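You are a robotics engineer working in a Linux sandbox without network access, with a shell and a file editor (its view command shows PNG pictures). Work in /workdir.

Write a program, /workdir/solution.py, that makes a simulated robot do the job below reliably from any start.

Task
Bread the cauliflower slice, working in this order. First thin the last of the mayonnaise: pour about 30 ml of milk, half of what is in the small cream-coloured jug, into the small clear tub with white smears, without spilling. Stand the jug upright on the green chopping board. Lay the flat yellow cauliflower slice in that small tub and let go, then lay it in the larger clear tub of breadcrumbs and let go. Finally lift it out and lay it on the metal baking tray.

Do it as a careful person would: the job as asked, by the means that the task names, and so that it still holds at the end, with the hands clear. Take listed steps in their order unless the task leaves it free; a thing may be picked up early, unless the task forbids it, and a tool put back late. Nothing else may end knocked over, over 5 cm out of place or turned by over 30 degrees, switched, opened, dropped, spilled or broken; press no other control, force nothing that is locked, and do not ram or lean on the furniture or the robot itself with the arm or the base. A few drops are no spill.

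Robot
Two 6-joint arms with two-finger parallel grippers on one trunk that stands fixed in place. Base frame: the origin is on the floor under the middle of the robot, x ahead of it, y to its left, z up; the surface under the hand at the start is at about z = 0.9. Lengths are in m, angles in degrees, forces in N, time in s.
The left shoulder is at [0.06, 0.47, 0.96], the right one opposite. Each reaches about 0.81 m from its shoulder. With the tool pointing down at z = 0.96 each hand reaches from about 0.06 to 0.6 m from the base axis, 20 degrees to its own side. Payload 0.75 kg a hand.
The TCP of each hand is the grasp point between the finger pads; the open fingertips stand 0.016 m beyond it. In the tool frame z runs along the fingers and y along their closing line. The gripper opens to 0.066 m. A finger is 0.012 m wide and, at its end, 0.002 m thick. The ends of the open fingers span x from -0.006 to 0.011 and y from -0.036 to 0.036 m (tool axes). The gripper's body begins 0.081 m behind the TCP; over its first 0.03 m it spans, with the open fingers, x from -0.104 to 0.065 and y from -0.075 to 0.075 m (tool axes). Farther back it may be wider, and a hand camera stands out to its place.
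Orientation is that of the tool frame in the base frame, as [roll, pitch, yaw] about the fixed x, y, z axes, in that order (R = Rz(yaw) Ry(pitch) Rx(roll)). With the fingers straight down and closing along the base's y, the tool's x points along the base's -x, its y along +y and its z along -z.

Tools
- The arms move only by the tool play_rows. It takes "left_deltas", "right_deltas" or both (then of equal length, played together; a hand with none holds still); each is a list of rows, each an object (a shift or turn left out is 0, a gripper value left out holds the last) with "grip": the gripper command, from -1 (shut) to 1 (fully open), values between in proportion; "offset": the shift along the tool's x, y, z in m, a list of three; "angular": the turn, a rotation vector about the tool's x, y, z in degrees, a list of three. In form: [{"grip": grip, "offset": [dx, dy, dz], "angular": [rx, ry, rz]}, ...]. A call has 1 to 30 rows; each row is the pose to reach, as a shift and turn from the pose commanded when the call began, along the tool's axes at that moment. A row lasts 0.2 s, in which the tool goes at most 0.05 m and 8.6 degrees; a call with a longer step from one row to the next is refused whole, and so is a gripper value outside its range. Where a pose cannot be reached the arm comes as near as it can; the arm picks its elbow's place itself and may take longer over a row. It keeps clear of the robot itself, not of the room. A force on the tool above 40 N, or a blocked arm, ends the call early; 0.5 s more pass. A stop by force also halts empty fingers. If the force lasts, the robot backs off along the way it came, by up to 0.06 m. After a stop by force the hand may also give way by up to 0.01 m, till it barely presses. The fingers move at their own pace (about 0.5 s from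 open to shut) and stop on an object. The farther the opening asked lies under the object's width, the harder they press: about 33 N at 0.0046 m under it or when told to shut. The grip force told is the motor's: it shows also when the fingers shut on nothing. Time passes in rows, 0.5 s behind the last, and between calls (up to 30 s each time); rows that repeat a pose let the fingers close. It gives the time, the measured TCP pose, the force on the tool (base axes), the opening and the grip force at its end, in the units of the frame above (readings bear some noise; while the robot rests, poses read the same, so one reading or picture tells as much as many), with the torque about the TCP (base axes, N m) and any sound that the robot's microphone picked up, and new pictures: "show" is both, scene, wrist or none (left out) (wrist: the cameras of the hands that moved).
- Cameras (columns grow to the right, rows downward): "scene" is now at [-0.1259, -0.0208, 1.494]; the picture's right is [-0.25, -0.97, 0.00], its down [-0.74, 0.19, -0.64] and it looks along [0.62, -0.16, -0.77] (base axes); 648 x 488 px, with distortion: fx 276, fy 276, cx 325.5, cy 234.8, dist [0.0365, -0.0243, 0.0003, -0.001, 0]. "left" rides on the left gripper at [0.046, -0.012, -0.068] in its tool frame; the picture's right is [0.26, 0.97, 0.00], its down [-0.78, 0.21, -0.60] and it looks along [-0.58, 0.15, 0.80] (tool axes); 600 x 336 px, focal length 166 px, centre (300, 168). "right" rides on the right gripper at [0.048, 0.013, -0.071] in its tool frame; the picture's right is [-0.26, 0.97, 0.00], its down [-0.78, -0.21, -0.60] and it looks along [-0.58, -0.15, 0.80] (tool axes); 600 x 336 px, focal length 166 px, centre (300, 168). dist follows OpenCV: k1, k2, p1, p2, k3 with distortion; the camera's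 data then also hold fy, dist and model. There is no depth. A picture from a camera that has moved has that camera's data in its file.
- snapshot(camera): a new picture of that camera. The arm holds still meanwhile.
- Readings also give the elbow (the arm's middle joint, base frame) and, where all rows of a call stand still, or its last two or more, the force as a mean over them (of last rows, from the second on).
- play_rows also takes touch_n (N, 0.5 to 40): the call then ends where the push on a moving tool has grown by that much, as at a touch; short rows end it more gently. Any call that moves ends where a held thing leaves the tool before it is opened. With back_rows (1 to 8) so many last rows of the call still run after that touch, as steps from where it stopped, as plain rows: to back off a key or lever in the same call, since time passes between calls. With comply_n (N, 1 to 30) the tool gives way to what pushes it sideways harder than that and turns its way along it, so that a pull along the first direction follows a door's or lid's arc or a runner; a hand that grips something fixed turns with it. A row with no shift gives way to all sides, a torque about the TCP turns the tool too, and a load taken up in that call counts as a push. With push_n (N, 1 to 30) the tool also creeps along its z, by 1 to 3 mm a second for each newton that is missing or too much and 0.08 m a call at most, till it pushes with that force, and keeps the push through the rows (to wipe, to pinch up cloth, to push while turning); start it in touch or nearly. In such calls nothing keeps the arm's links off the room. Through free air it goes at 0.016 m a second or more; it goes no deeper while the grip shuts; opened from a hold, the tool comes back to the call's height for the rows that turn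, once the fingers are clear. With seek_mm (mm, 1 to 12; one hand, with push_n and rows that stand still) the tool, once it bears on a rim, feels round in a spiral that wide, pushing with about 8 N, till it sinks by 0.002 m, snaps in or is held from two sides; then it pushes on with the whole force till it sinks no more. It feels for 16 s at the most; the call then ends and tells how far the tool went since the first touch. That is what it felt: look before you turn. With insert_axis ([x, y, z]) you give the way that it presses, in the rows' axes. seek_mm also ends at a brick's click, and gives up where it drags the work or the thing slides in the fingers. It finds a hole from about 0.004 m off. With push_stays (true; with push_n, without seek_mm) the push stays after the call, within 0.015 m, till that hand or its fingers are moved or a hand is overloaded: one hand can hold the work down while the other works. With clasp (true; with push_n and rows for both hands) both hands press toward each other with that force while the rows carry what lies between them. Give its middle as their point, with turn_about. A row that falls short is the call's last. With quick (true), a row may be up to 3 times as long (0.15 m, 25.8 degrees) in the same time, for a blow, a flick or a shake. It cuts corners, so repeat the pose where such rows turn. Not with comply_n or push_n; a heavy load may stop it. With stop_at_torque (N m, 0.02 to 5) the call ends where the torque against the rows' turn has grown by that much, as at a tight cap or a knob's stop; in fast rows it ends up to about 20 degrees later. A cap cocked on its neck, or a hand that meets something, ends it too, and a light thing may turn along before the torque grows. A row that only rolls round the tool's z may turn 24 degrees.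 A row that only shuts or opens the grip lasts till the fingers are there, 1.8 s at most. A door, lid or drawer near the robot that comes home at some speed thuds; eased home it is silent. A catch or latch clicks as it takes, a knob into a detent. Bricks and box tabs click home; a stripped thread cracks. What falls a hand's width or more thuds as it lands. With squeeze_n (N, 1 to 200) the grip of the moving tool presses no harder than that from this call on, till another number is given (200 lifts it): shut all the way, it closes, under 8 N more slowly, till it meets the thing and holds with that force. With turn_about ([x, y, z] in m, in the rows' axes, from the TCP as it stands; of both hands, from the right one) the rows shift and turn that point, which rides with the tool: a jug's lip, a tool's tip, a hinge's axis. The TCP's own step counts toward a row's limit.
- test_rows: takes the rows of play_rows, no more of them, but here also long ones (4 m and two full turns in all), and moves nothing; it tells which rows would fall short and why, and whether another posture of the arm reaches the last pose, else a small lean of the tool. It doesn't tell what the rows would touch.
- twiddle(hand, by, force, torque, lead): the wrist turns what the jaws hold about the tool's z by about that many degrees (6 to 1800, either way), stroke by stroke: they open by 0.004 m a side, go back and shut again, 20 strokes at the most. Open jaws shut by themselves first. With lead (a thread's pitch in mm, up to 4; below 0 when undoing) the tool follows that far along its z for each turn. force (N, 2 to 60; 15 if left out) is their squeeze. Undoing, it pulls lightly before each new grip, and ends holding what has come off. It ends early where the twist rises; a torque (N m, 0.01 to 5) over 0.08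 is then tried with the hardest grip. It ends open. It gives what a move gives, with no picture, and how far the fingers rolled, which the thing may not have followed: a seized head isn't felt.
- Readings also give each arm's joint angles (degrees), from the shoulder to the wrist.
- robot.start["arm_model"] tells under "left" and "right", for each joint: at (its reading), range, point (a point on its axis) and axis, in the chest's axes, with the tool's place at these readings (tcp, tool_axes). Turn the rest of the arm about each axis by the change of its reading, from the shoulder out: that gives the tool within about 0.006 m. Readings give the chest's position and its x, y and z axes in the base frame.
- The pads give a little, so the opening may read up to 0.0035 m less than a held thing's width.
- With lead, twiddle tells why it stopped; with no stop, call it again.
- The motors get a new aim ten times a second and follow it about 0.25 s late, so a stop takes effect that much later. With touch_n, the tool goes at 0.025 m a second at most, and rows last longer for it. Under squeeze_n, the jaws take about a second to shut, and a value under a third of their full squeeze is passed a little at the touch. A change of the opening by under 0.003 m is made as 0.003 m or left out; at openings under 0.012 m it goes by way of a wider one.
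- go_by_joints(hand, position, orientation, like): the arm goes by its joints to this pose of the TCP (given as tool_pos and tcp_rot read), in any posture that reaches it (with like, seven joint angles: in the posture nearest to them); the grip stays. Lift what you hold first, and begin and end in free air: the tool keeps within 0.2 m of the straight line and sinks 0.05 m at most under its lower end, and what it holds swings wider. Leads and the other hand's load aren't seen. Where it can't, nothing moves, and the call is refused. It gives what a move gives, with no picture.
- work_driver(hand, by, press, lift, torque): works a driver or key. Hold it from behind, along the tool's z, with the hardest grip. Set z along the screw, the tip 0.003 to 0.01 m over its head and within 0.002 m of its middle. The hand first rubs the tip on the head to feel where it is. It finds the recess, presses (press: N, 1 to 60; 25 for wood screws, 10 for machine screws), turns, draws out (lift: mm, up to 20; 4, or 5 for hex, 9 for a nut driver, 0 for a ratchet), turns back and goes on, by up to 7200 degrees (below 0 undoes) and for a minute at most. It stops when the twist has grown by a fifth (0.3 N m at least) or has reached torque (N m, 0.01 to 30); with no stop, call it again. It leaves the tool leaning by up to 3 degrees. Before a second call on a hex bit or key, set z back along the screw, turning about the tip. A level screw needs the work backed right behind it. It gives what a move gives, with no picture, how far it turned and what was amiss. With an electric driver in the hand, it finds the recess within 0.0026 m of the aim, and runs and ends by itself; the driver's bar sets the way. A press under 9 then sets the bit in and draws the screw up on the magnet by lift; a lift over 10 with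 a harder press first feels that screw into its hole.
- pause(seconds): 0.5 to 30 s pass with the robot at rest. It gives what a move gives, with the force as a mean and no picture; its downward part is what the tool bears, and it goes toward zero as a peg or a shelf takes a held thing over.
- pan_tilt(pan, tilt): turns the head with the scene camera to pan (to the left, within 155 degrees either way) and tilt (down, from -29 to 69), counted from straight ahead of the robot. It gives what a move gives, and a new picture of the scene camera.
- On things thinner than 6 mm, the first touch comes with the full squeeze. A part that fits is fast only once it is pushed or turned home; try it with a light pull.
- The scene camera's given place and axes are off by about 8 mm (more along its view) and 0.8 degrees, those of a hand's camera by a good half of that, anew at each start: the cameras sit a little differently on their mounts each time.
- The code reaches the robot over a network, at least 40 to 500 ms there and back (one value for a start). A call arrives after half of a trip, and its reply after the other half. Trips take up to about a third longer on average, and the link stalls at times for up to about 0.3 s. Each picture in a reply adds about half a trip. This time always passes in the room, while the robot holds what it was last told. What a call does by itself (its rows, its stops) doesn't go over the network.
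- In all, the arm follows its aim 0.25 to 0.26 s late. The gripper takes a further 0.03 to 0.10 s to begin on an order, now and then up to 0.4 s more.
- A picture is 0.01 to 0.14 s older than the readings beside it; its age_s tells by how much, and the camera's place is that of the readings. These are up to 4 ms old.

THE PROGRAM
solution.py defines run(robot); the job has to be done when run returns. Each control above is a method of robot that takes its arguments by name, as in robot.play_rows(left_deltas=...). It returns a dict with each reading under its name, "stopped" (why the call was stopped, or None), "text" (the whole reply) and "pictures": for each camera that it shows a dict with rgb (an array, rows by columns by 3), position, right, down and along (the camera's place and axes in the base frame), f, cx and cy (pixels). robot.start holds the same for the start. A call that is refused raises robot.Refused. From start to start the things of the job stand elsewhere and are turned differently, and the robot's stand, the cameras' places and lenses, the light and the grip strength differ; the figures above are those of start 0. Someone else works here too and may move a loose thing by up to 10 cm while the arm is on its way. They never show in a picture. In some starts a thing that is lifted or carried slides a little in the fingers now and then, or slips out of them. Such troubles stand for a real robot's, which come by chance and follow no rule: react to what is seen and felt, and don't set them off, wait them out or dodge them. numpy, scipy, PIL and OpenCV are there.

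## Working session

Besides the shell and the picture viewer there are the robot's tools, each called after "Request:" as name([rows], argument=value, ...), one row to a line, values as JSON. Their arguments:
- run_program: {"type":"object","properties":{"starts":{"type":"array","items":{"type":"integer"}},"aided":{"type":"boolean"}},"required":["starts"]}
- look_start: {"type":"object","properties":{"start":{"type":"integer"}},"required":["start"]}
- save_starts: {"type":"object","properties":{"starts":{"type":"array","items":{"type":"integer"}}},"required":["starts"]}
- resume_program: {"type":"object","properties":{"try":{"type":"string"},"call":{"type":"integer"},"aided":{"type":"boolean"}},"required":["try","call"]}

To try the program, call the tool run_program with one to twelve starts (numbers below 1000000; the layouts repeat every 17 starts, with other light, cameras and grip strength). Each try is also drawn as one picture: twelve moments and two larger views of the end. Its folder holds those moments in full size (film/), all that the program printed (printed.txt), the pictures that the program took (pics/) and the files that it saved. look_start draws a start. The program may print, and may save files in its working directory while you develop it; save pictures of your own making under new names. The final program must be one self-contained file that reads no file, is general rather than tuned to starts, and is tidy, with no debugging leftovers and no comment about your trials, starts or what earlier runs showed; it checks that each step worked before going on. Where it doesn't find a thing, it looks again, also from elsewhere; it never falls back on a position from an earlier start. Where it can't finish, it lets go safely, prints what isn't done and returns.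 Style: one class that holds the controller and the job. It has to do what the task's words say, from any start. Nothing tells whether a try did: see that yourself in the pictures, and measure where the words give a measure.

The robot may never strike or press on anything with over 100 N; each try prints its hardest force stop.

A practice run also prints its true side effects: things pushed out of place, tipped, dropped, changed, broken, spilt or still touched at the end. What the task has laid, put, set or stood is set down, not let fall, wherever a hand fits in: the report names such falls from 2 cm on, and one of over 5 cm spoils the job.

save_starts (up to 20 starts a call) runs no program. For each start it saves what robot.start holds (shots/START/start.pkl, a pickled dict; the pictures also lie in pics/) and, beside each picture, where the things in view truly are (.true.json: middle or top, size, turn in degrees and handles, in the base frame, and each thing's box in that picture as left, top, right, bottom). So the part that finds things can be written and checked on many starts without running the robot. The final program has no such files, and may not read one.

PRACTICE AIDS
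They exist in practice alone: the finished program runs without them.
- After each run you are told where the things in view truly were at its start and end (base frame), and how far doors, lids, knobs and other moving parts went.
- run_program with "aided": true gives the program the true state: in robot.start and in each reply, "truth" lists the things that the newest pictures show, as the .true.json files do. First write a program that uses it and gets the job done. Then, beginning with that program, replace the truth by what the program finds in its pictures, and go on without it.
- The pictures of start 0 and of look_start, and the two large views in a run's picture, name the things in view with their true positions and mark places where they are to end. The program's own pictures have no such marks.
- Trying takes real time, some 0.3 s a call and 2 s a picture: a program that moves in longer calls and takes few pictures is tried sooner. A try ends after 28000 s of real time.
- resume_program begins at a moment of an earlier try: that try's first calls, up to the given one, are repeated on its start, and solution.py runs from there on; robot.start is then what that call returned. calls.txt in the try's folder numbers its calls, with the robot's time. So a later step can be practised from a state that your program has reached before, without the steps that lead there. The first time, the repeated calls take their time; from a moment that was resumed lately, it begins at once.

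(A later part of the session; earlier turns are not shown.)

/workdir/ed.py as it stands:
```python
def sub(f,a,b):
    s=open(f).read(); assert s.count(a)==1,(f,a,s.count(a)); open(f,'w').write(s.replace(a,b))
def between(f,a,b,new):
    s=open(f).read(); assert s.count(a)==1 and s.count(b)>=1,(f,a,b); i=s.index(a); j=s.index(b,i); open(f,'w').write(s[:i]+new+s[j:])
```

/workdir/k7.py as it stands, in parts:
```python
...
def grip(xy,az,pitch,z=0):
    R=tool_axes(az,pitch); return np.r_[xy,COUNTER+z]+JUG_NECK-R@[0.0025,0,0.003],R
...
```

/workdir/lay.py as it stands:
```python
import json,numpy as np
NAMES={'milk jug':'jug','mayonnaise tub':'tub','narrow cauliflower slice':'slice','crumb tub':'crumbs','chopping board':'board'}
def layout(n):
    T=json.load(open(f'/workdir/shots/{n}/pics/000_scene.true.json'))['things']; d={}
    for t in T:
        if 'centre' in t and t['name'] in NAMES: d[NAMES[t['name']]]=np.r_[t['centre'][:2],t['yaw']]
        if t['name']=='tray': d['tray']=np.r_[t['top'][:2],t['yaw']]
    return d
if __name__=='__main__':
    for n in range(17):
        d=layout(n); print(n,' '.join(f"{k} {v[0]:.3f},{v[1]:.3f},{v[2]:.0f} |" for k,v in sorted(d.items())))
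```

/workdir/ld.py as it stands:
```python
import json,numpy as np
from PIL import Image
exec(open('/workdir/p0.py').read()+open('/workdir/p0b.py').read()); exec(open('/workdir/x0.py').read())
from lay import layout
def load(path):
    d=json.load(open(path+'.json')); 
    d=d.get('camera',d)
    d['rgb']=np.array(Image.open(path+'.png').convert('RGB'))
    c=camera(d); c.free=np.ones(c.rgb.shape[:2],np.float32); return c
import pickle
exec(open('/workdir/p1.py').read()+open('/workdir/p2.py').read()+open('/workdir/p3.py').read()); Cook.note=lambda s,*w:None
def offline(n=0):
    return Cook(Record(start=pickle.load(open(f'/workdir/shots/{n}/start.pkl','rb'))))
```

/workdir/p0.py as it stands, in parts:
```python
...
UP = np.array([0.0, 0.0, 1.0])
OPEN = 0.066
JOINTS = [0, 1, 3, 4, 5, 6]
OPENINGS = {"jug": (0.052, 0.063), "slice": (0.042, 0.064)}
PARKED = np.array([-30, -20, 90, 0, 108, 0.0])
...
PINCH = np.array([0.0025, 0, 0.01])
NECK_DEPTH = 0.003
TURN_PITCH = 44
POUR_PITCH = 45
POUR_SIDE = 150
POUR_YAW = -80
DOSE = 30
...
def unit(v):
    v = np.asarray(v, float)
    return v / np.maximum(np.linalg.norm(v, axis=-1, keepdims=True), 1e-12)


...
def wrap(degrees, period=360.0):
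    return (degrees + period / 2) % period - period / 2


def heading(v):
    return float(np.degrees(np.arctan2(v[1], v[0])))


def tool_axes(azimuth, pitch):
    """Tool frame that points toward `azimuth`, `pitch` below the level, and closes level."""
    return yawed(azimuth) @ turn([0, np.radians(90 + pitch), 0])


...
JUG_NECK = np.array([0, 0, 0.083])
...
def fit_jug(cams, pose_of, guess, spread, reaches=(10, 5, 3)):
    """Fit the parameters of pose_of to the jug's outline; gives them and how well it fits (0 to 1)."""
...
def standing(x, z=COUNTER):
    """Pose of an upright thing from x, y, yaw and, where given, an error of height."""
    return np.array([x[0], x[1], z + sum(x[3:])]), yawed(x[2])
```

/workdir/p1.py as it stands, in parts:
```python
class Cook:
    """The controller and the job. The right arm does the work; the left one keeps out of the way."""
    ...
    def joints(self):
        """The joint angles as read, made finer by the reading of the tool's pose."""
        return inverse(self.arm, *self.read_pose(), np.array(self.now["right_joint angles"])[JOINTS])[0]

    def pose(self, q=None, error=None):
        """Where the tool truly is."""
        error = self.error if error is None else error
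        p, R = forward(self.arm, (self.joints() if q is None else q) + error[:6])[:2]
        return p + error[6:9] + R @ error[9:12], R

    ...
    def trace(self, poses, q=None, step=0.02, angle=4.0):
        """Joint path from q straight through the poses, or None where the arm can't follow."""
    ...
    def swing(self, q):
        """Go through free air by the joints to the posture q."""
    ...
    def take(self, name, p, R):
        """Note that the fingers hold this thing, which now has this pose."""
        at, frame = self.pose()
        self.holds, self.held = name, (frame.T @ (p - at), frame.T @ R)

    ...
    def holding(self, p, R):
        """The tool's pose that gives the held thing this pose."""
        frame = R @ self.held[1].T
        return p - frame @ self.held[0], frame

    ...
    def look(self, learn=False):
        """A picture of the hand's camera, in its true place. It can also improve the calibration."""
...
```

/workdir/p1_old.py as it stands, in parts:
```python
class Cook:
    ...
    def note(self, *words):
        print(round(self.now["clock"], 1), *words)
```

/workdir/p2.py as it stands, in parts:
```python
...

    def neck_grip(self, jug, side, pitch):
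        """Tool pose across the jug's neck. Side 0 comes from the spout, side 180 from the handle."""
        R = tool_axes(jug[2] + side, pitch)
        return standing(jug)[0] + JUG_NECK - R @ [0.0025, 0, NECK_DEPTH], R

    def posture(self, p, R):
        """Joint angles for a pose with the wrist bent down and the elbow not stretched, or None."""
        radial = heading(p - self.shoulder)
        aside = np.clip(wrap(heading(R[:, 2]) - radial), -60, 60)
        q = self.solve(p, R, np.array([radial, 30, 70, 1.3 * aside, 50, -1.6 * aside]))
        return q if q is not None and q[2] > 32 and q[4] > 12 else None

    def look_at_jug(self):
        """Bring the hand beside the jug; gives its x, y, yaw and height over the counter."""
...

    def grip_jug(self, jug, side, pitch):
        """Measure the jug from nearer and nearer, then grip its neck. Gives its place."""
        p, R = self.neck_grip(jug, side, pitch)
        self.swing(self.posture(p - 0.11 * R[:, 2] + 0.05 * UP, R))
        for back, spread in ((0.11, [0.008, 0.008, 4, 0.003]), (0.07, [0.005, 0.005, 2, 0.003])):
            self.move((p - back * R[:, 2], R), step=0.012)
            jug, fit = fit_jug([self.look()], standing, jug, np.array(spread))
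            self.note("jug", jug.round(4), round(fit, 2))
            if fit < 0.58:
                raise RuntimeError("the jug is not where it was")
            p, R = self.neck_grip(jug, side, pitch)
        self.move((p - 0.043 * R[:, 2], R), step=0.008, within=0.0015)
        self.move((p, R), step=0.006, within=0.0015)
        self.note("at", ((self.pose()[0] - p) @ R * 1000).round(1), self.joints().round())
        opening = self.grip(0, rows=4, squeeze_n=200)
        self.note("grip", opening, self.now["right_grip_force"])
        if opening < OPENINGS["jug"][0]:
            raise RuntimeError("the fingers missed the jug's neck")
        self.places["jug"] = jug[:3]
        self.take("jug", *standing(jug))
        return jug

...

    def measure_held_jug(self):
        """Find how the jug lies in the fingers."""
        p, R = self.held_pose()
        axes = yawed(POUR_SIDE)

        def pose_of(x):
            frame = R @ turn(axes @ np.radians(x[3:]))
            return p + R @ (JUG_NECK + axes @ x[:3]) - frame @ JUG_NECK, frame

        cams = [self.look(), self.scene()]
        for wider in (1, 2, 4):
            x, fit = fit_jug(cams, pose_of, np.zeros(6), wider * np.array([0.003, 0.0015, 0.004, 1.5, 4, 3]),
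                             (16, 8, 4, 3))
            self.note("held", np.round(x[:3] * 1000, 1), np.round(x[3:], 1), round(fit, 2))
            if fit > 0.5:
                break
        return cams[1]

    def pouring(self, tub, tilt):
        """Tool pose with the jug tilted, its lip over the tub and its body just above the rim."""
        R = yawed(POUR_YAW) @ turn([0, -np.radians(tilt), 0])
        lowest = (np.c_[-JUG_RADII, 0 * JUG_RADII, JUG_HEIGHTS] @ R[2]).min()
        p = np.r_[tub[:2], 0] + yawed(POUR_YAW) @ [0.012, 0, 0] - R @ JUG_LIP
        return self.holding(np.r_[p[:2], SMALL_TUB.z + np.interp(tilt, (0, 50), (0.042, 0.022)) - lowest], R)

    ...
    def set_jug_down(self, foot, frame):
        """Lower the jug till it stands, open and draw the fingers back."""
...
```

Request:
run_program(starts=[48,54,59,41], aided=true)

```text
start 48: the program ran to its end; ended at 116 s after 63 calls; force stops 0; side effects: none; picture: runs/026_start48/film.png
truly, at the start (base frame, m): milk jug middle [0.518, -0.04, 0.95], turned 0.0 degrees; mayonnaise tub middle [0.42, -0.17, 0.92], turned -90.0 degrees; chopping board top [0.464, 0.231, 0.907], turned 8.0 degrees; narrow cauliflower slice middle [0.311, -0.012, 0.908], turned -153.0 degrees; mayo tub top [0.42, -0.17, 0.904], turned -90.0 degrees; crumb tub top [0.35, -0.386, 0.904], turned -74.0 degrees; tray top [0.67, -0.25, 0.904], turned -90.0 degrees; crumb tub middle [0.35, -0.386, 0.926], turned -74.0 degrees; chopping board middle [0.464, 0.231, 0.903], turned 8.0 degrees; baking tray middle [0.67, -0.25, 0.909], turned -90.0 degrees; top right drawer unit drawer middle [0.459, -0.4, 0.781], slid to 0.0 (shut 0.0, open 0.475)
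truly, at the end (base frame, m): milk jug middle [0.503, -0.028, 0.95], turned -61.0 degrees; mayonnaise tub middle [0.42, -0.17, 0.92], turned -90.0 degrees; chopping board top [0.464, 0.231, 0.907], turned 8.0 degrees; narrow cauliflower slice middle [0.311, -0.012, 0.908], turned -153.0 degrees; mayo tub top [0.42, -0.17, 0.904], turned -90.0 degrees; crumb tub top [0.35, -0.386, 0.904], turned -74.0 degrees; tray top [0.67, -0.25, 0.904], turned -90.0 degrees; baking tray middle [0.67, -0.25, 0.909], turned -90.0 degrees; herb jar lid middle [0.73, 0.05, 1.028], turned -90.0 degrees; herb jar middle [0.73, 0.05, 0.967], turned -90.0 degrees; crumb tub middle [0.35, -0.386, 0.926], turned -74.0 degrees; topping canister lid middle [0.827, 0.078, 1.011], turned -70.0 degrees; chopping board middle [0.464, 0.231, 0.903], turned 8.0 degrees; jar of pasta sauce middle [0.87, -0.24, 0.979], turned -80.0 degrees; breadcrumb canister lid middle [0.9, -0.13, 1.019], turned -100.0 degrees; grated topping canister middle [0.827, 0.078, 0.956], turned -70.0 degrees
truly, parts that move: top right drawer unit drawer slides from 0 (shut) to 475 (open) mm: 0 at the start, 0 to 0 on the way, 0 at the end; kitchen scale tare button slides from 0 (shut) to 2 (open) mm: -0 at the start, -0 to -0 on the way, -0 at the end
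VAR 45 0.003 150 0.083 a place that the arm needs is out of its reach
98.0 MISHAP a place that the arm needs is out of its reach
VAR 45 -0.004 150 0.083 the jug is not where it was
111.2 MISHAP the jug is not where it was
VAR 35 -0.004 152 0.085 the jug is not where it was
114.4 MISHAP the jug is not where it was
VAR 55 0.0 150 0.083 a place that the arm needs is out of its reach
115.9 MISHAP a place that the arm needs is out of its reach
VAR 45 -0.004 160 0.086 a place that the arm needs is out of its reach
115.9 MISHAP a place that the arm needs is out of its reach

start 54: the program ran to its end; ended at 163 s after 82 calls; force stops 2, the hardest at 40 N; side effects: milk jug tipped; spilled 57 ml or g; something was spilt; picture: runs/026_start54/film.png
truly, at the start (base frame, m): milk jug middle [0.518, -0.04, 0.95], turned 0.0 degrees; mayonnaise tub middle [0.301, -0.177, 0.92], turned 111.0 degrees; chopping board top [0.348, 0.293, 0.907], turned 178.0 degrees; narrow cauliflower slice middle [0.278, 0.003, 0.908], turned -2.0 degrees; mayo tub top [0.301, -0.177, 0.904], turned 111.0 degrees; crumb tub top [0.354, -0.407, 0.904], turned -88.0 degrees; tray top [0.67, -0.25, 0.904], turned -90.0 degrees; crumb tub middle [0.354, -0.407, 0.926], turned -88.0 degrees; chopping board middle [0.348, 0.293, 0.903], turned 178.0 degrees; top right drawer unit drawer middle [0.459, -0.4, 0.781], slid to 0.0 (shut 0.0, open 0.475)
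truly, at the end (base frame, m): milk jug middle [0.477, -0.104, 0.929], turned -15.0 degrees; mayonnaise tub middle [0.301, -0.177, 0.92], turned 111.0 degrees; chopping board top [0.348, 0.293, 0.907], turned 178.0 degrees; narrow cauliflower slice middle [0.278, 0.003, 0.908], turned -2.0 degrees; mayo tub top [0.301, -0.177, 0.904], turned 111.0 degrees; crumb tub top [0.354, -0.407, 0.904], turned -88.0 degrees; tray top [0.67, -0.25, 0.904], turned -90.0 degrees; baking tray middle [0.67, -0.25, 0.909], turned -90.0 degrees; herb jar lid middle [0.73, 0.05, 1.028], turned -90.0 degrees; herb jar middle [0.73, 0.05, 0.967], turned -90.0 degrees; crumb tub middle [0.354, -0.407, 0.926], turned -88.0 degrees; topping canister lid middle [0.827, 0.079, 1.011], turned -70.0 degrees; jar of pasta sauce middle [0.87, -0.24, 0.979], turned -80.0 degrees; breadcrumb canister lid middle [0.9, -0.13, 1.019], turned -100.0 degrees; grated topping canister middle [0.827, 0.079, 0.956], turned -70.0 degrees; top right drawer unit drawer middle [0.459, -0.4, 0.781], slid to 0.0 (shut 0.0, open 0.475)
truly, parts that move: top right drawer unit drawer slides from 0 (shut) to 475 (open) mm: 0 at the start, 0 to 0 on the way, 0 at the end; kitchen scale tare button slides from 0 (shut) to 2 (open) mm: -0 at the start, -0 to -0 on the way, -0 at the end
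70.2 STOP stopped in row 2 (right hand): the force on the tool passed its limit at 40 N (the readings are from after the stop); the commanded pose is now the measured one [-9.2, -15.6, -5.6] 0.0607 [ 58.  52.  32. -45.  87.  80.]
74.4 STOP stopped in row 4 (right hand): the force on the tool passed its limit at 40 N (the readings are from after the stop); the commanded pose is now the measured one [-16.7, -28.1, -9.0] 0.0607 [ 58.  51.  34. -45.  86.  82.]
VAR 45 0.003 150 0.083 a place that the arm needs is out of its reach
104.6 MISHAP a place that the arm needs is out of its reach
VAR 45 -0.004 150 0.083 a place that the arm needs is out of its reach
146.1 MISHAP a place that the arm needs is out of its reach
VAR 35 -0.004 152 0.085 the jug is not where it was
161.1 MISHAP the jug is not where it was
VAR 55 0.0 150 0.083 a place that the arm needs is out of its reach
162.9 MISHAP a place that the arm needs is out of its reach
VAR 45 -0.004 160 0.086 a place that the arm needs is out of its reach
162.9 MISHAP a place that the arm needs is out of its reach

start 59: the program ran to its end; ended at 117 s after 59 calls; force stops 0; side effects: none; picture: runs/026_start59/film.png
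truly, at the start (base frame, m): milk jug middle [0.568, -0.09, 0.95], turned 0.0 degrees; mayonnaise tub middle [0.496, -0.221, 0.92], turned -180.0 degrees; chopping board top [0.438, 0.248, 0.907], turned -155.0 degrees; narrow cauliflower slice middle [0.33, -0.052, 0.908], turned -93.0 degrees; mayo tub top [0.496, -0.221, 0.904], turned -180.0 degrees; crumb tub top [0.402, -0.524, 0.904], turned -94.0 degrees; tray top [0.72, -0.3, 0.904], turned -90.0 degrees; crumb tub middle [0.402, -0.524, 0.926], turned -94.0 degrees; chopping board middle [0.438, 0.248, 0.903], turned -155.0 degrees
truly, at the end (base frame, m): milk jug middle [0.556, -0.095, 0.95], turned -65.0 degrees; mayonnaise tub middle [0.496, -0.221, 0.92], turned -180.0 degrees; chopping board top [0.438, 0.248, 0.907], turned -155.0 degrees; narrow cauliflower slice middle [0.33, -0.052, 0.908], turned -93.0 degrees; mayo tub top [0.496, -0.221, 0.904], turned -180.0 degrees; crumb tub top [0.402, -0.524, 0.904], turned -94.0 degrees; tray top [0.72, -0.3, 0.904], turned -90.0 degrees; herb jar lid middle [0.78, 0.0, 1.028], turned -90.0 degrees; baking tray middle [0.72, -0.3, 0.909], turned -90.0 degrees; herb jar middle [0.78, 0.0, 0.967], turned -90.0 degrees; topping canister lid middle [0.877, 0.028, 1.011], turned -70.0 degrees; grated topping canister middle [0.877, 0.028, 0.956], turned -70.0 degrees; breadcrumb canister lid middle [0.95, -0.18, 1.019], turned -100.0 degrees; jar of pasta sauce middle [0.92, -0.29, 0.979], turned -80.0 degrees; breadcrumb canister middle [0.95, -0.18, 0.96], turned -100.0 degrees; top right drawer unit drawer middle [0.509, -0.45, 0.781], slid to 0.0 (shut 0.0, open 0.475)
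truly, parts that move: kitchen scale tare button slides from 0 (shut) to 2 (open) mm: -0 at the start, -0 to -0 on the way, -0 at the end; top right drawer unit drawer slides from 0 (shut) to 475 (open) mm: 0 at the start, 0 to 0 on the way, 0 at the end
VAR 45 0.003 150 0.083 a place that the arm needs is out of its reach
85.2 MISHAP a place that the arm needs is out of its reach
VAR 45 -0.004 150 0.083 a place that the arm needs is out of its reach
85.2 MISHAP a place that the arm needs is out of its reach
VAR 35 -0.004 152 0.085 a place that the arm needs is out of its reach
106.0 MISHAP a place that the arm needs is out of its reach
VAR 55 0.0 150 0.083 a place that the arm needs is out of its reach
116.9 MISHAP a place that the arm needs is out of its reach
VAR 45 -0.004 160 0.086 a place that the arm needs is out of its reach
116.9 MISHAP a place that the arm needs is out of its reach

start 41: the program crashed; ended at 77 s after 30 calls; force stops 0; side effects: none; picture: runs/026_start41/film.png
truly, at the start (base frame, m): milk jug middle [0.568, -0.14, 0.95], turned 0.0 degrees; mayonnaise tub middle [0.376, -0.294, 0.92], turned 179.0 degrees; chopping board top [0.441, 0.23, 0.907], turned 162.0 degrees; narrow cauliflower slice middle [0.36, -0.097, 0.908], turned 66.0 degrees; mayo tub top [0.376, -0.294, 0.904], turned 179.0 degrees; crumb tub top [0.381, -0.521, 0.904], turned 9.0 degrees; tray top [0.72, -0.35, 0.904], turned -90.0 degrees; crumb tub middle [0.381, -0.521, 0.926], turned 9.0 degrees; chopping board middle [0.441, 0.23, 0.903], turned 162.0 degrees; top right drawer unit drawer middle [0.509, -0.5, 0.781], slid to 0.0 (shut 0.0, open 0.475)
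truly, at the end (base frame, m): milk jug middle [0.551, -0.155, 0.95], turned -79.0 degrees; mayonnaise tub middle [0.376, -0.294, 0.92], turned 179.0 degrees; chopping board top [0.441, 0.23, 0.907], turned 162.0 degrees; narrow cauliflower slice middle [0.36, -0.097, 0.908], turned 66.0 degrees; mayo tub top [0.376, -0.294, 0.904], turned 179.0 degrees; crumb tub top [0.381, -0.521, 0.904], turned 9.0 degrees; tray top [0.72, -0.35, 0.904], turned -90.0 degrees; herb jar middle [0.78, -0.05, 0.967], turned -90.0 degrees; herb jar lid middle [0.78, -0.05, 1.028], turned -90.0 degrees; baking tray middle [0.72, -0.35, 0.909], turned -90.0 degrees; topping canister lid middle [0.877, -0.021, 1.011], turned -70.0 degrees; grated topping canister middle [0.877, -0.021, 0.956], turned -70.0 degrees; chopping board middle [0.441, 0.23, 0.903], turned 162.0 degrees; spare lid middle [0.9, 0.056, 0.906], turned -90.0 degrees; breadcrumb canister lid middle [0.95, -0.23, 1.019], turned -100.0 degrees; breadcrumb canister middle [0.95, -0.23, 0.96], turned -100.0 degrees
truly, parts that move: top right drawer unit drawer slides from 0 (shut) to 475 (open) mm: 0 at the start, 0 to 0 on the way, 0 at the end; kitchen scale tare button slides from 0 (shut) to 2 (open) mm: -0 at the start, -0 to -0 on the way, -0 at the end
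Traceback (most recent call last):
  File "solution.py", line 1297, in run
    c=Cook(Spy(robot)); c.survey(); c.grip(OPEN); jug=c.look_at_jug(); jug=c.turn_jug(jug)
                                                                           ~~~~~~~~~~^^^^^
  File "solution.py", line 911, in turn_jug
    self.set_jug_down(*standing(jug))
    ~~~~~~~~~~~~~~~~~^^^^^^^^^^^^^^^^
  File "solution.py", line 1075, in set_jug_down
    self.move((p - 0.02 * R[:, 2], R), (p - 0.075 * R[:, 2], R), step=0.006)
    ~~~~~~~~~^^^^^^^^^^^^^^^^^^^^^^^^^^^^^^^^^^^^^^^^^^^^^^^^^^^^^^^^^^^^^^^
  File "solution.py", line 635, in move
    raise RuntimeError("a place that the arm needs is out of its reach")
RuntimeError: a place that the arm needs is out of its reach
```

```bash
cd /workdir && for s in 48 54 59 41; do echo "=== $s"; grep -vE "  it|calib|see small|settled" runs/026_start$s/log.txt | cut -c1-210 | grep -vE "TRUE (narrow|crumb|baking|chopping|mayo)"; done
```

```text
=== 48
      TRUE milk jug [0.518, -0.04, 0.95] 0.0 0 [0.9, 1.0]
5.0 see tray [ 0.696 -0.253 92.653] 0.78
31.9 see jug [ 0.499 -0.034  1.275] 0.85
35.0 see jug [ 0.493 -0.035  0.947] 0.8
46.8 jug [ 0.4909 -0.0358  0.847   0.0028] 0.81
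48.6 jug [ 0.4907 -0.0358 -0.0326  0.0026] 0.83
54.6 at [ 1.9  0.1 -1.1] [ 46.  25.  80. -10.  30.  20.]
56.2 grip 0.0605 20.4
56.2 turn 38 -57.79930447235262
      TRUE milk jug [0.51, -0.055, 0.958] -50.0 1 [0.907, 1.009]
      TRUE milk jug [0.508, -0.056, 0.959] -58.0 1 [0.908, 1.01]
      TRUE milk jug [0.508, -0.055, 0.964] -58.0 1 [0.914, 1.015]
      TRUE milk jug [0.507, -0.055, 0.95] -58.0 1 [0.899, 1.001]
68.5 jug down [-2.2  1.3  0.1] [ 57.  49.  37. -41.  84.  81.]
      TRUE milk jug [0.506, -0.055, 0.95] -58.0 0 [0.9, 1.0]
74.7 ==== STEP 1
   calls 32
78.4 jug [  0.4892  -0.0359 -57.3816   0.0019] 0.79
80.2 jug [  0.4887  -0.0363 -57.1025   0.0017] 0.76
89.6 at [0.5 1.1 0.2] [ 32.  37.  60.  46.  64. -70.]
      TRUE milk jug [0.505, -0.056, 0.95] -58.0 1 [0.9, 1.001]
91.2 grip 0.0607 20.9
91.2 held [-0.   2.1  0.8] [-0.5  0.7 -0.3] 0.62
      TRUE milk jug [0.469, -0.088, 1.018] -80.0 1 [0.967, 1.069]
      TRUE milk jug [0.475, -0.097, 1.023] -81.0 13 [0.96, 1.087]
98.0 MISHAP a place that the arm needs is out of its reach
      TRUE milk jug [0.505, -0.049, 0.953] -58.0 24 [0.88, 1.026]
      TRUE milk jug [0.504, -0.046, 0.95] -59.0 20 [0.88, 1.02]
102.5 jug down [-0.2  2.8  7.7] [ 32.  36.  60.  47.  63. -71.]
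      TRUE milk jug [0.503, -0.028, 0.95] -61.0 0 [0.9, 1.0]
111.2 jug [  0.4861  -0.0354 -55.5056   0.0004] 0.46
111.2 MISHAP the jug is not where it was
114.4 jug [  0.4823  -0.0293 -59.0108   0.0064] 0.45
114.4 MISHAP the jug is not where it was
115.9 MISHAP a place that the arm needs is out of its reach
115.9 MISHAP a place that the arm needs is out of its reach
=== 54
      TRUE milk jug [0.518, -0.04, 0.95] 0.0 0 [0.9, 1.0]
5.4 see tray [ 0.656 -0.253 89.956] 0.78
33.9 see jug [  0.496  -0.043 186.587] 0.9
37.5 see jug [ 0.499 -0.041 -0.135] 0.85
51.2 jug [ 0.4998 -0.0414 -0.0426 -0.0001] 0.8
53.5 jug [ 0.4997 -0.0419 -1.6715 -0.0001] 0.86
58.3 at [ 1.4  0.4 -0.1] [ 47.  25.  80. -15.  30.  23.]
60.1 grip 0.0607 22.8
60.1 turn 38 -57.507540577876455
      TRUE milk jug [0.511, -0.053, 0.958] -50.0 1 [0.907, 1.009]
      TRUE milk jug [0.509, -0.054, 0.957] -57.0 1 [0.906, 1.009]
      TRUE milk jug [0.507, -0.055, 0.953] -57.0 2 [0.901, 1.005]
70.2 STOP stopped in row 2 (right hand): the force on the tool passed its limit at 40 N (the readings are from after the stop); the commanded pose is now the measured one [-9.2, -15.6, -5.6] 0.0607 [ 58.  52.  
      TRUE milk jug [0.508, -0.054, 0.963] -58.0 1 [0.912, 1.015]
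      TRUE milk jug [0.507, -0.055, 0.951] -57.0 1 [0.9, 1.003]
74.4 STOP stopped in row 4 (right hand): the force on the tool passed its limit at 40 N (the readings are from after the stop); the commanded pose is now the measured one [-16.7, -28.1, -9.0] 0.0607 [ 58.  51. 
76.9 jug down [-1.8  1.7 -0. ] [ 58.  50.  36. -45.  84.  83.]
      TRUE milk jug [0.508, -0.054, 0.95] -57.0 0 [0.9, 1.0]
84.0 ==== STEP 1
   calls 33
88.1 jug [  0.4979  -0.0387 -57.476    0.0013] 0.8
90.4 jug [  0.4973  -0.0392 -57.2195   0.0008] 0.76
95.2 at [ 3.5  1.2 -0.2] [ 33.  38.  58.  41.  65. -69.]
97.0 grip 0.0612 22.7
97.0 held [-0.2  1.4  0.2] [-0.8 -0.3  0.6] 0.65
      TRUE milk jug [0.471, -0.086, 1.018] -79.0 1 [0.967, 1.069]
      TRUE milk jug [0.473, -0.099, 1.034] -80.0 30 [0.962, 1.106]
104.6 MISHAP a place that the arm needs is out of its reach
      TRUE milk jug [0.508, -0.056, 0.96] -57.0 1 [0.909, 1.011]
      TRUE milk jug [0.507, -0.056, 0.95] -57.0 0 [0.9, 1.0]
109.7 jug down [ 1.3 -2.5 -0.1] [ 33.  38.  57.  41.  66. -68.]
119.9 jug [  0.497   -0.041  -57.0539   0.0013] 0.78
122.2 jug [  0.497   -0.0411 -57.169    0.0009] 0.75
136.1 at [ 0.8  0.5 -0.3] [ 34.  39.  57.  42.  64. -69.]
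138.0 grip 0.0612 23.1
138.0 held [-0.5  0.5 -0.7] [-0.3  0.2  0.7] 0.66
      TRUE milk jug [0.471, -0.089, 1.015] -82.0 4 [0.96, 1.07]
      TRUE milk jug [0.477, -0.104, 1.02] -79.0 14 [0.956, 1.085]
146.1 MISHAP a place that the arm needs is out of its reach
      TRUE milk jug [0.508, -0.052, 0.95] -56.0 24 [0.876, 1.023]
151.4 jug down [ 2.3 -0.2 14.6] [ 34.  38.  57.  42.  64. -68.]
      TRUE milk jug [0.508, -0.052, 0.949] -55.0 25 [0.875, 1.024]
      TRUE milk jug [0.477, -0.104, 0.929] -15.0 96 [0.867, 0.991]
161.1 jug [  0.4912  -0.0485 -55.7422  -0.0028] 0.38
161.1 MISHAP the jug is not where it was
162.9 MISHAP a place that the arm needs is out of its reach
162.9 MISHAP a place that the arm needs is out of its reach
=== 59
      TRUE milk jug [0.568, -0.09, 0.95] 0.0 0 [0.9, 1.0]
4.7 see tray [ 0.711 -0.296 89.241] 0.73
33.5 see jug [  0.553  -0.087 188.118] 0.89
37.6 see jug [ 0.555 -0.085  0.359] 0.82
50.3 jug [ 0.5555 -0.0855  0.4057  0.0009] 0.8
52.3 jug [ 0.5548 -0.0869  0.3154  0.0001] 0.85
65.3 at [ 0.7  1.9 -0.2] [39. 28. 77. -2. 33.  4.]
66.9 grip 0.0605 23.8
66.9 turn 38 -58.42963849485224
      TRUE milk jug [0.561, -0.103, 0.956] -52.0 1 [0.905, 1.007]
      TRUE milk jug [0.559, -0.104, 0.957] -58.0 1 [0.905, 1.008]
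      TRUE milk jug [0.558, -0.1, 0.965] -58.0 1 [0.914, 1.016]
      TRUE milk jug [0.558, -0.102, 0.95] -58.0 1 [0.899, 1.001]
78.7 jug down [-3.   2.4 -0.2] [ 51.  49.  39. -46.  80.  79.]
      TRUE milk jug [0.557, -0.102, 0.95] -58.0 0 [0.9, 1.0]
85.2 ==== STEP 1
   calls 40
85.2 MISHAP a place that the arm needs is out of its reach
85.2 MISHAP a place that the arm needs is out of its reach
90.4 jug [  0.552   -0.0799 -57.2893   0.0012] 0.78
92.3 jug [  0.5519  -0.0794 -57.3979   0.0016] 0.74
97.4 at [ 3.1 -0.5 -1. ] [ 25.  46.  48.  51.  74. -77.]
99.0 grip 0.0592 23.6
99.0 held [-0.2 -0.9 -0.8] [0.4 1.4 4.1] 0.7
      TRUE milk jug [0.517, -0.131, 1.01] -84.0 9 [0.951, 1.07]
      TRUE milk jug [0.521, -0.147, 1.03] -84.0 22 [0.96, 1.101]
106.0 MISHAP a place that the arm needs is out of its reach
      TRUE milk jug [0.557, -0.102, 0.953] -62.0 8 [0.894, 1.012]
110.6 jug down [-0.1  0.2  7.3] [ 25.  46.  49.  52.  73. -78.]
      TRUE milk jug [0.556, -0.095, 0.95] -65.0 0 [0.9, 1.0]
116.9 MISHAP a place that the arm needs is out of its reach
116.9 MISHAP a place that the arm needs is out of its reach
=== 41
      TRUE milk jug [0.568, -0.14, 0.95] 0.0 0 [0.9, 1.0]
4.9 see tray [ 0.721 -0.347 92.195] 0.77
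33.3 see jug [  0.546  -0.137 185.81 ] 0.9
37.5 see jug [ 0.546 -0.137  0.065] 0.83
49.5 jug [ 0.5467 -0.1374  0.6894  0.0027] 0.77
51.8 jug [ 0.5464 -0.1368 -0.2058  0.0021] 0.82
59.5 at [-0.7  0.3 -0.4] [33. 20. 88.  8. 26. -8.]
61.3 grip 0.0595 33.2
61.3 turn 38 -77.62112859937497
      TRUE milk jug [0.559, -0.152, 0.957] -52.0 1 [0.906, 1.007]
      TRUE milk jug [0.553, -0.155, 0.956] -79.0 0 [0.906, 1.007]
      TRUE milk jug [0.553, -0.154, 0.962] -79.0 1 [0.911, 1.013]
      TRUE milk jug [0.551, -0.155, 0.95] -79.0 1 [0.899, 1.001]
75.3 jug down [-1.7  1.   1.2] [ 48.  49.  37. -45.  91.  87.]
      TRUE milk jug [0.551, -0.155, 0.95] -79.0 0 [0.9, 1.0]
```

View /workdir/runs/026_start54/film.png

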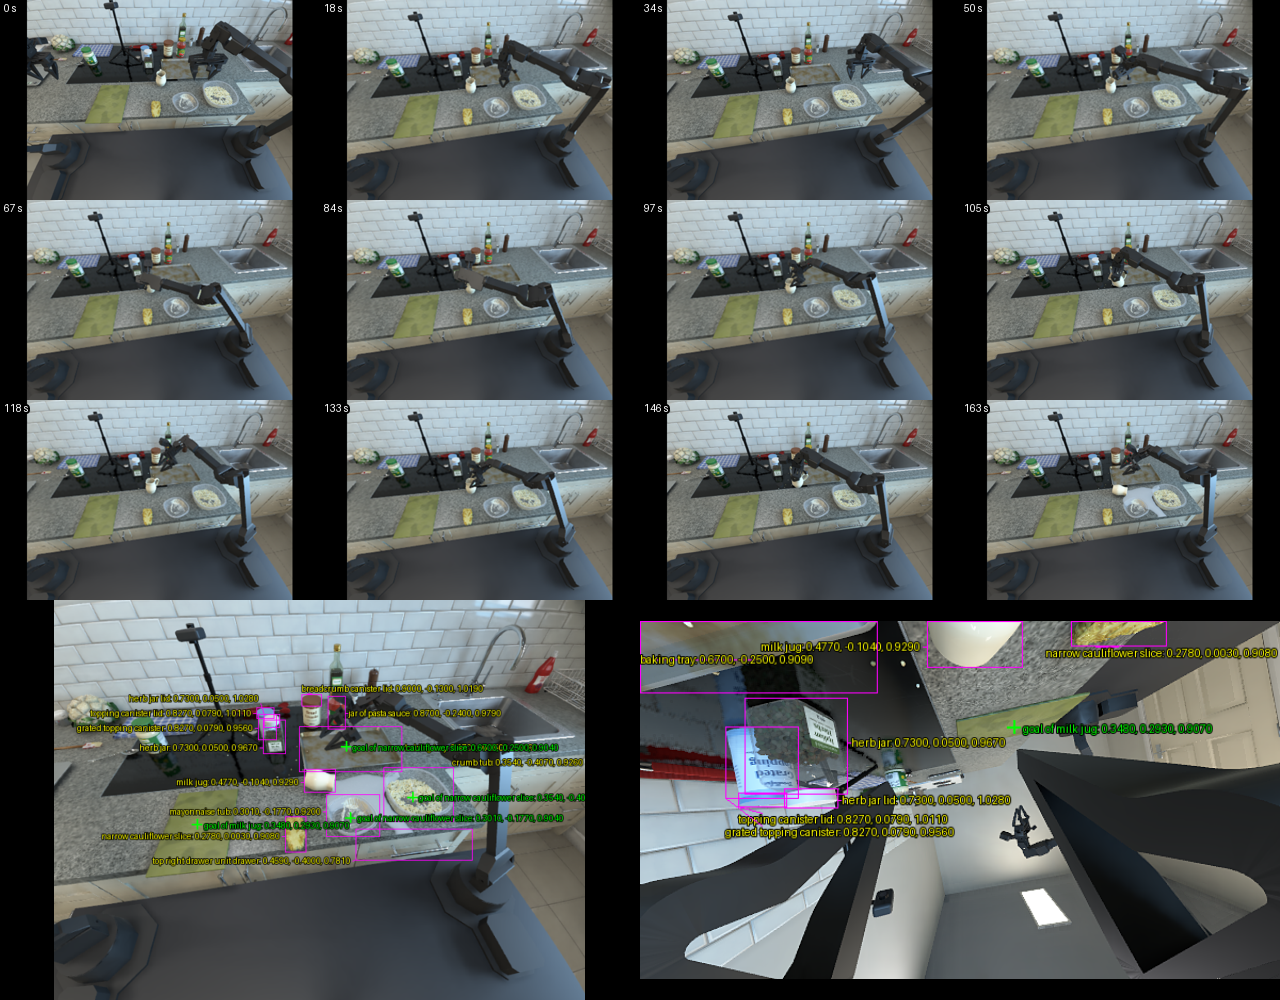

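```bash
cd /workdir
python - <<'E'
from ed import *
between('p2.py','    def neck_grip','    def posture','''    def jug_grip(self, jug, spot, side, pitch):
        """Tool pose for a grip on a spot of the jug. Side 0 comes from the spout, side 180 from the handle."""
        foot, frame = standing(jug)
        R = tool_axes(jug[2] + side, pitch)
        return foot + frame @ spot - R @ [0.0025, 0, 0.003], R

''')
between('p2.py','    def grip_jug','    def measure_held_jug','''    def grip_jug(self, jug, grip, openings):
        """Measure the jug from nearer and nearer, then grip it. Gives its place."""
        p, R = self.jug_grip(jug, *grip)
        self.swing(self.posture(p - 0.1 * R[:, 2] + 0.03 * UP, R))
        for back, spread in ((0.1, [0.012, 0.012, 4, 0.003]), (0.07, [0.005, 0.005, 2, 0.003])):
            self.move((p - back * R[:, 2], R), step=0.012)
            jug, fit = fit_jug([self.look()], standing, jug, np.array(spread))
            self.note("jug", jug.round(4), round(fit, 2))
            if fit < 0.55:
                raise RuntimeError("the jug is not where it was")
            p, R = self.jug_grip(jug, *grip)
        self.move((p - 0.043 * R[:, 2], R), step=0.008, within=0.0015)
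        self.move((p, R), step=0.006, within=0.0015)
        self.note("at", ((self.pose()[0] - p) @ R * 1000).round(1), self.joints().round())
        opening = self.grip(0, rows=4, squeeze_n=200)
        self.note("grip", opening, self.now["right_grip_force"])
        if not openings[0] < opening < openings[1]:
            raise RuntimeError("the fingers missed the jug")
        self.places["jug"] = jug[:3]
        self.take("jug", *standing(jug))
        return jug

    def can_grip(self, jug, grip):
        p, R = self.jug_grip(jug, *grip)
        return all(self.posture(at, R) is not None for at in (p, p - 0.1 * R[:, 2] + 0.03 * UP))

    def turn_jug(self, jug):
        """Turn the jug on the spot by its neck, as far as the arm can, to bring its handle toward the hand."""
        radial = heading(jug[:2] - self.shoulder[:2])
        pitch = np.interp(np.linalg.norm(jug[:2] - self.shoulder[:2]), (0.55, 0.62, 0.72), (44, 34, 22))
        azimuths = [a for a in radial + np.arange(-80, 81, 2)
                    if self.can_grip(np.r_[jug[:2], a], (JUG_NECK, 0, pitch))]
        wanted, options = wrap(radial - 140 - jug[2]), []
        for side in (40, 20, 0, -20, -40, 155, 180, 205):
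            first = radial + wrap(jug[2] + side - radial)
            if azimuths and azimuths[0] <= first <= azimuths[-1]:
                options.append((np.clip(first + wanted, azimuths[0], azimuths[-1]) - first, side))
        if not options:
            raise RuntimeError("the jug is out of the arm's reach")
        change, side = max(options, key=lambda option: abs(option[0]))
        jug = self.grip_jug(jug, (JUG_NECK, side, pitch), (0.05, 0.065))
        self.note("turn", side, change, pitch)
        self.move(*[self.holding(*standing(jug + [0, 0, angle, 0.015])) for angle in np.linspace(0, change, 7)],
                  step=0.005, angle=2)
        jug[2] += change
        self.set_jug_down(*standing(jug))
        return jug

    def take_jug(self):
        """Lift the jug by its handle."""
        self.grip(OPEN)
        jug = self.look_at_jug()
        for _ in range(3):
            if not self.can_grip(jug, HANDLE_GRIP):
                jug = self.turn_jug(jug)
        self.grip_jug(jug, HANDLE_GRIP, (0.008, 0.024))
        p, R = self.pose()
        self.move((p + 0.02 * UP, R), (p + 0.075 * UP + 0.03 * unit((self.shoulder - p) * [1, 1, 0]), R), step=0.008)

''')
sub('p2.py','q[2] > 32 and q[4] > 12','q[2] > 22 and q[4] > 8')
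sub('p2.py',"(p - 0.075 * R[:, 2], R), step=0.006)","(p - 0.07 * R[:, 2], R), step=0.006)\n        self.move((p - 0.095 * R[:, 2] + 0.025 * UP, R), step=0.012)")
sub('p0.py','NECK_DEPTH = 0.003\nTURN_PITCH = 44\nPOUR_PITCH = 45\nPOUR_SIDE = 150\n','POUR_SIDE = 180\nHANDLE_GRIP = (np.array([0.058, 0, 0.042]), 180, 50)\n')
sub('p0.py','"jug": (0.052, 0.063)','"jug": (0.006, 0.063)')
E
cat > k8.py <<'E'
from ld import *
from lay import layout
np.set_printoptions(suppress=True,linewidth=200,precision=3)
c=Cook.__new__(Cook); vars(c).update(pickle.load(open('runs/021_start43/state1.pkl','rb'))); c.error=c.error*0
Q=[None]
def grip_jug(jug,grip,op):
    p,R=c.jug_grip(jug,*grip); q=c.posture(p-0.1*R[:,2]+0.03*UP,R); path=c.trace([(p-0.1*R[:,2],R),(p,R)],q); Q[0]=path[-1]
    c.joints=lambda:Q[0]; c.take('jug',*standing(jug)); print('  grip',grip[1:],q.round(),path[-1].round(),path[:,4].min().round()); return jug
def move(*poses,**k):
    path=c.trace(poses,Q[0]); Q[0]=path[-1]; print('     move',path[-1].round(),path[:,2].min().round(),path[:,4].min().round())
c.grip_jug=grip_jug; c.move=move; c.set_jug_down=lambda *a:None; c.grip=lambda *a,**k:None
for n in (0,1,2,5,6,8):
    L=layout(n); jug=np.r_[L['jug'][:2]-[0.02,0],0,0]; print(n)
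    c.look_at_jug=lambda:jug
    c.take_jug(); print('  yaw',jug[2])
    move(*[c.pouring(L['tub'],t) for t in (0,15,30,45,60,75,88)])
E
python k8.py
```

```text
0
  grip (40, np.float64(34.87626895353311)) [ 47.   3. 100. -16.  23.  19.] [ 46.  23.  89. -21.  14.  24.] 14.0
     move [ 60.  48.  43. -55.  81.  84.] 43.0 16.0
  grip (155, np.float64(34.87626895353311)) [ 22.  29.  62.  54.  76. -81.] [ 30.  38.  63.  56.  63. -85.] 63.0
     move [ 39.  23.  86.  44.  24. -54.] 61.0 24.0
  grip (180, 50) [ 24.  19.  75.  37.  69. -69.] [ 30.  30.  78.  40.  54. -74.] 54.0
     move [ 30.  20.  79.  37.  61. -68.] 76.0 55.0
  yaw -95.53459549168423
     move [ 47.  33.  55. -42. 118. -64.] 55.0 63.0
1
  grip (40, np.float64(39.722708556190774)) [ 42.  -1. 101.  -2.  30.   3.] [41. 18. 95. -3. 18.  4.] 18.0
     move [ 56.  43.  49. -50.  85.  89.] 49.0 20.0
  grip (180, 50) [ 15.  47.  27.  42. 106. -84.] [ 22.  43.  55.  40.  83. -94.] 83.0
     move [ 21.  34.  57.  40.  89. -90.] 52.0 85.0
  yaw -69.06222363844267
     move [ 44.  16.  82. -41. 108. -60.] 63.0 84.0
2
  grip (40, np.float64(44.0)) [ 35.  -5. 102.   6.  37.  -8.] [ 36.  13.  99.   8.  22. -10.] 22.0
     move [ 52.  38.  55. -46.  89.  93.] 55.0 25.0
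  grip (180, 50) [ 10.  28.  60.  40.  92. -90.] [ 17.  32.  75.  42.  73. -96.] 73.0
     move [ 16.  22.  75.  40.  81. -91.] 73.0 75.0
  yaw -79.01101488590288
     move [ 39.  17.  80. -43. 106. -65.] 78.0 81.0
5
  grip (40, np.float64(38.40182210293412)) [ 30.   0. 101.  16.  29. -20.] [ 32.  19.  93.  21.  18. -25.] 18.0
     move [ 49.  44.  48. -52.  84.  87.] 48.0 19.0
  grip (155, np.float64(38.40182210293412)) [ 12.  21.  72.  50.  72. -79.] [ 21.  31.  74.  54.  58. -83.] 58.0
     move [ 29.  19.  90.  38.  26. -48.] 72.0 26.0
  grip (180, 50) [ 12.  14.  82.  38.  68. -72.] [ 19.  25.  86.  42.  52. -77.] 52.0
     move [ 18.  16.  86.  38.  60. -70.] 84.0 53.0
  yaw -105.9377295672056
     move [ 38.  16.  82. -43. 104. -65.] 82.0 62.0
6
  grip (40, np.float64(44.0)) [ 27.  -9. 107.  15.  38. -21.] [ 30.   9. 105.  20.  22. -26.] 22.0
     move [ 49.  34.  63. -46.  90.  99.] 63.0 23.0
  grip (180, 50) [  4.  18.  76.  40.  86. -92.] [ 12.  24.  87.  43.  68. -98.] 68.0
     move [ 11.  15.  87.  41.  76. -91.] 85.0 69.0
  yaw -87.41639855604691
     move [ 42.   5.  98. -40. 104. -58.] 90.0 77.0
8
  grip (40, np.float64(34.202811693152206)) [ 36.   4. 100.   8.  21. -10.] [ 37.  24.  88.  11.  13. -12.] 13.0
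     move [ 53.  49.  40. -55.  81.  83.] 40.0 15.0
  grip (155, np.float64(34.202811693152206)) [ 15.  30.  61.  55.  76. -82.] [ 24.  39.  62.  57.  63. -85.] 63.0
     move [ 33.  24.  85.  45.  24. -55.] 60.0 24.0
  grip (180, 50) [ 17.  20.  74.  37.  69. -69.] [ 24.  31.  77.  40.  54. -73.] 54.0
     move [ 23.  21.  77.  37.  61. -67.] 75.0 55.0
  yaw -102.0982080773262
     move [ 38.  39.  44. -47. 115. -76.] 44.0 64.0
```

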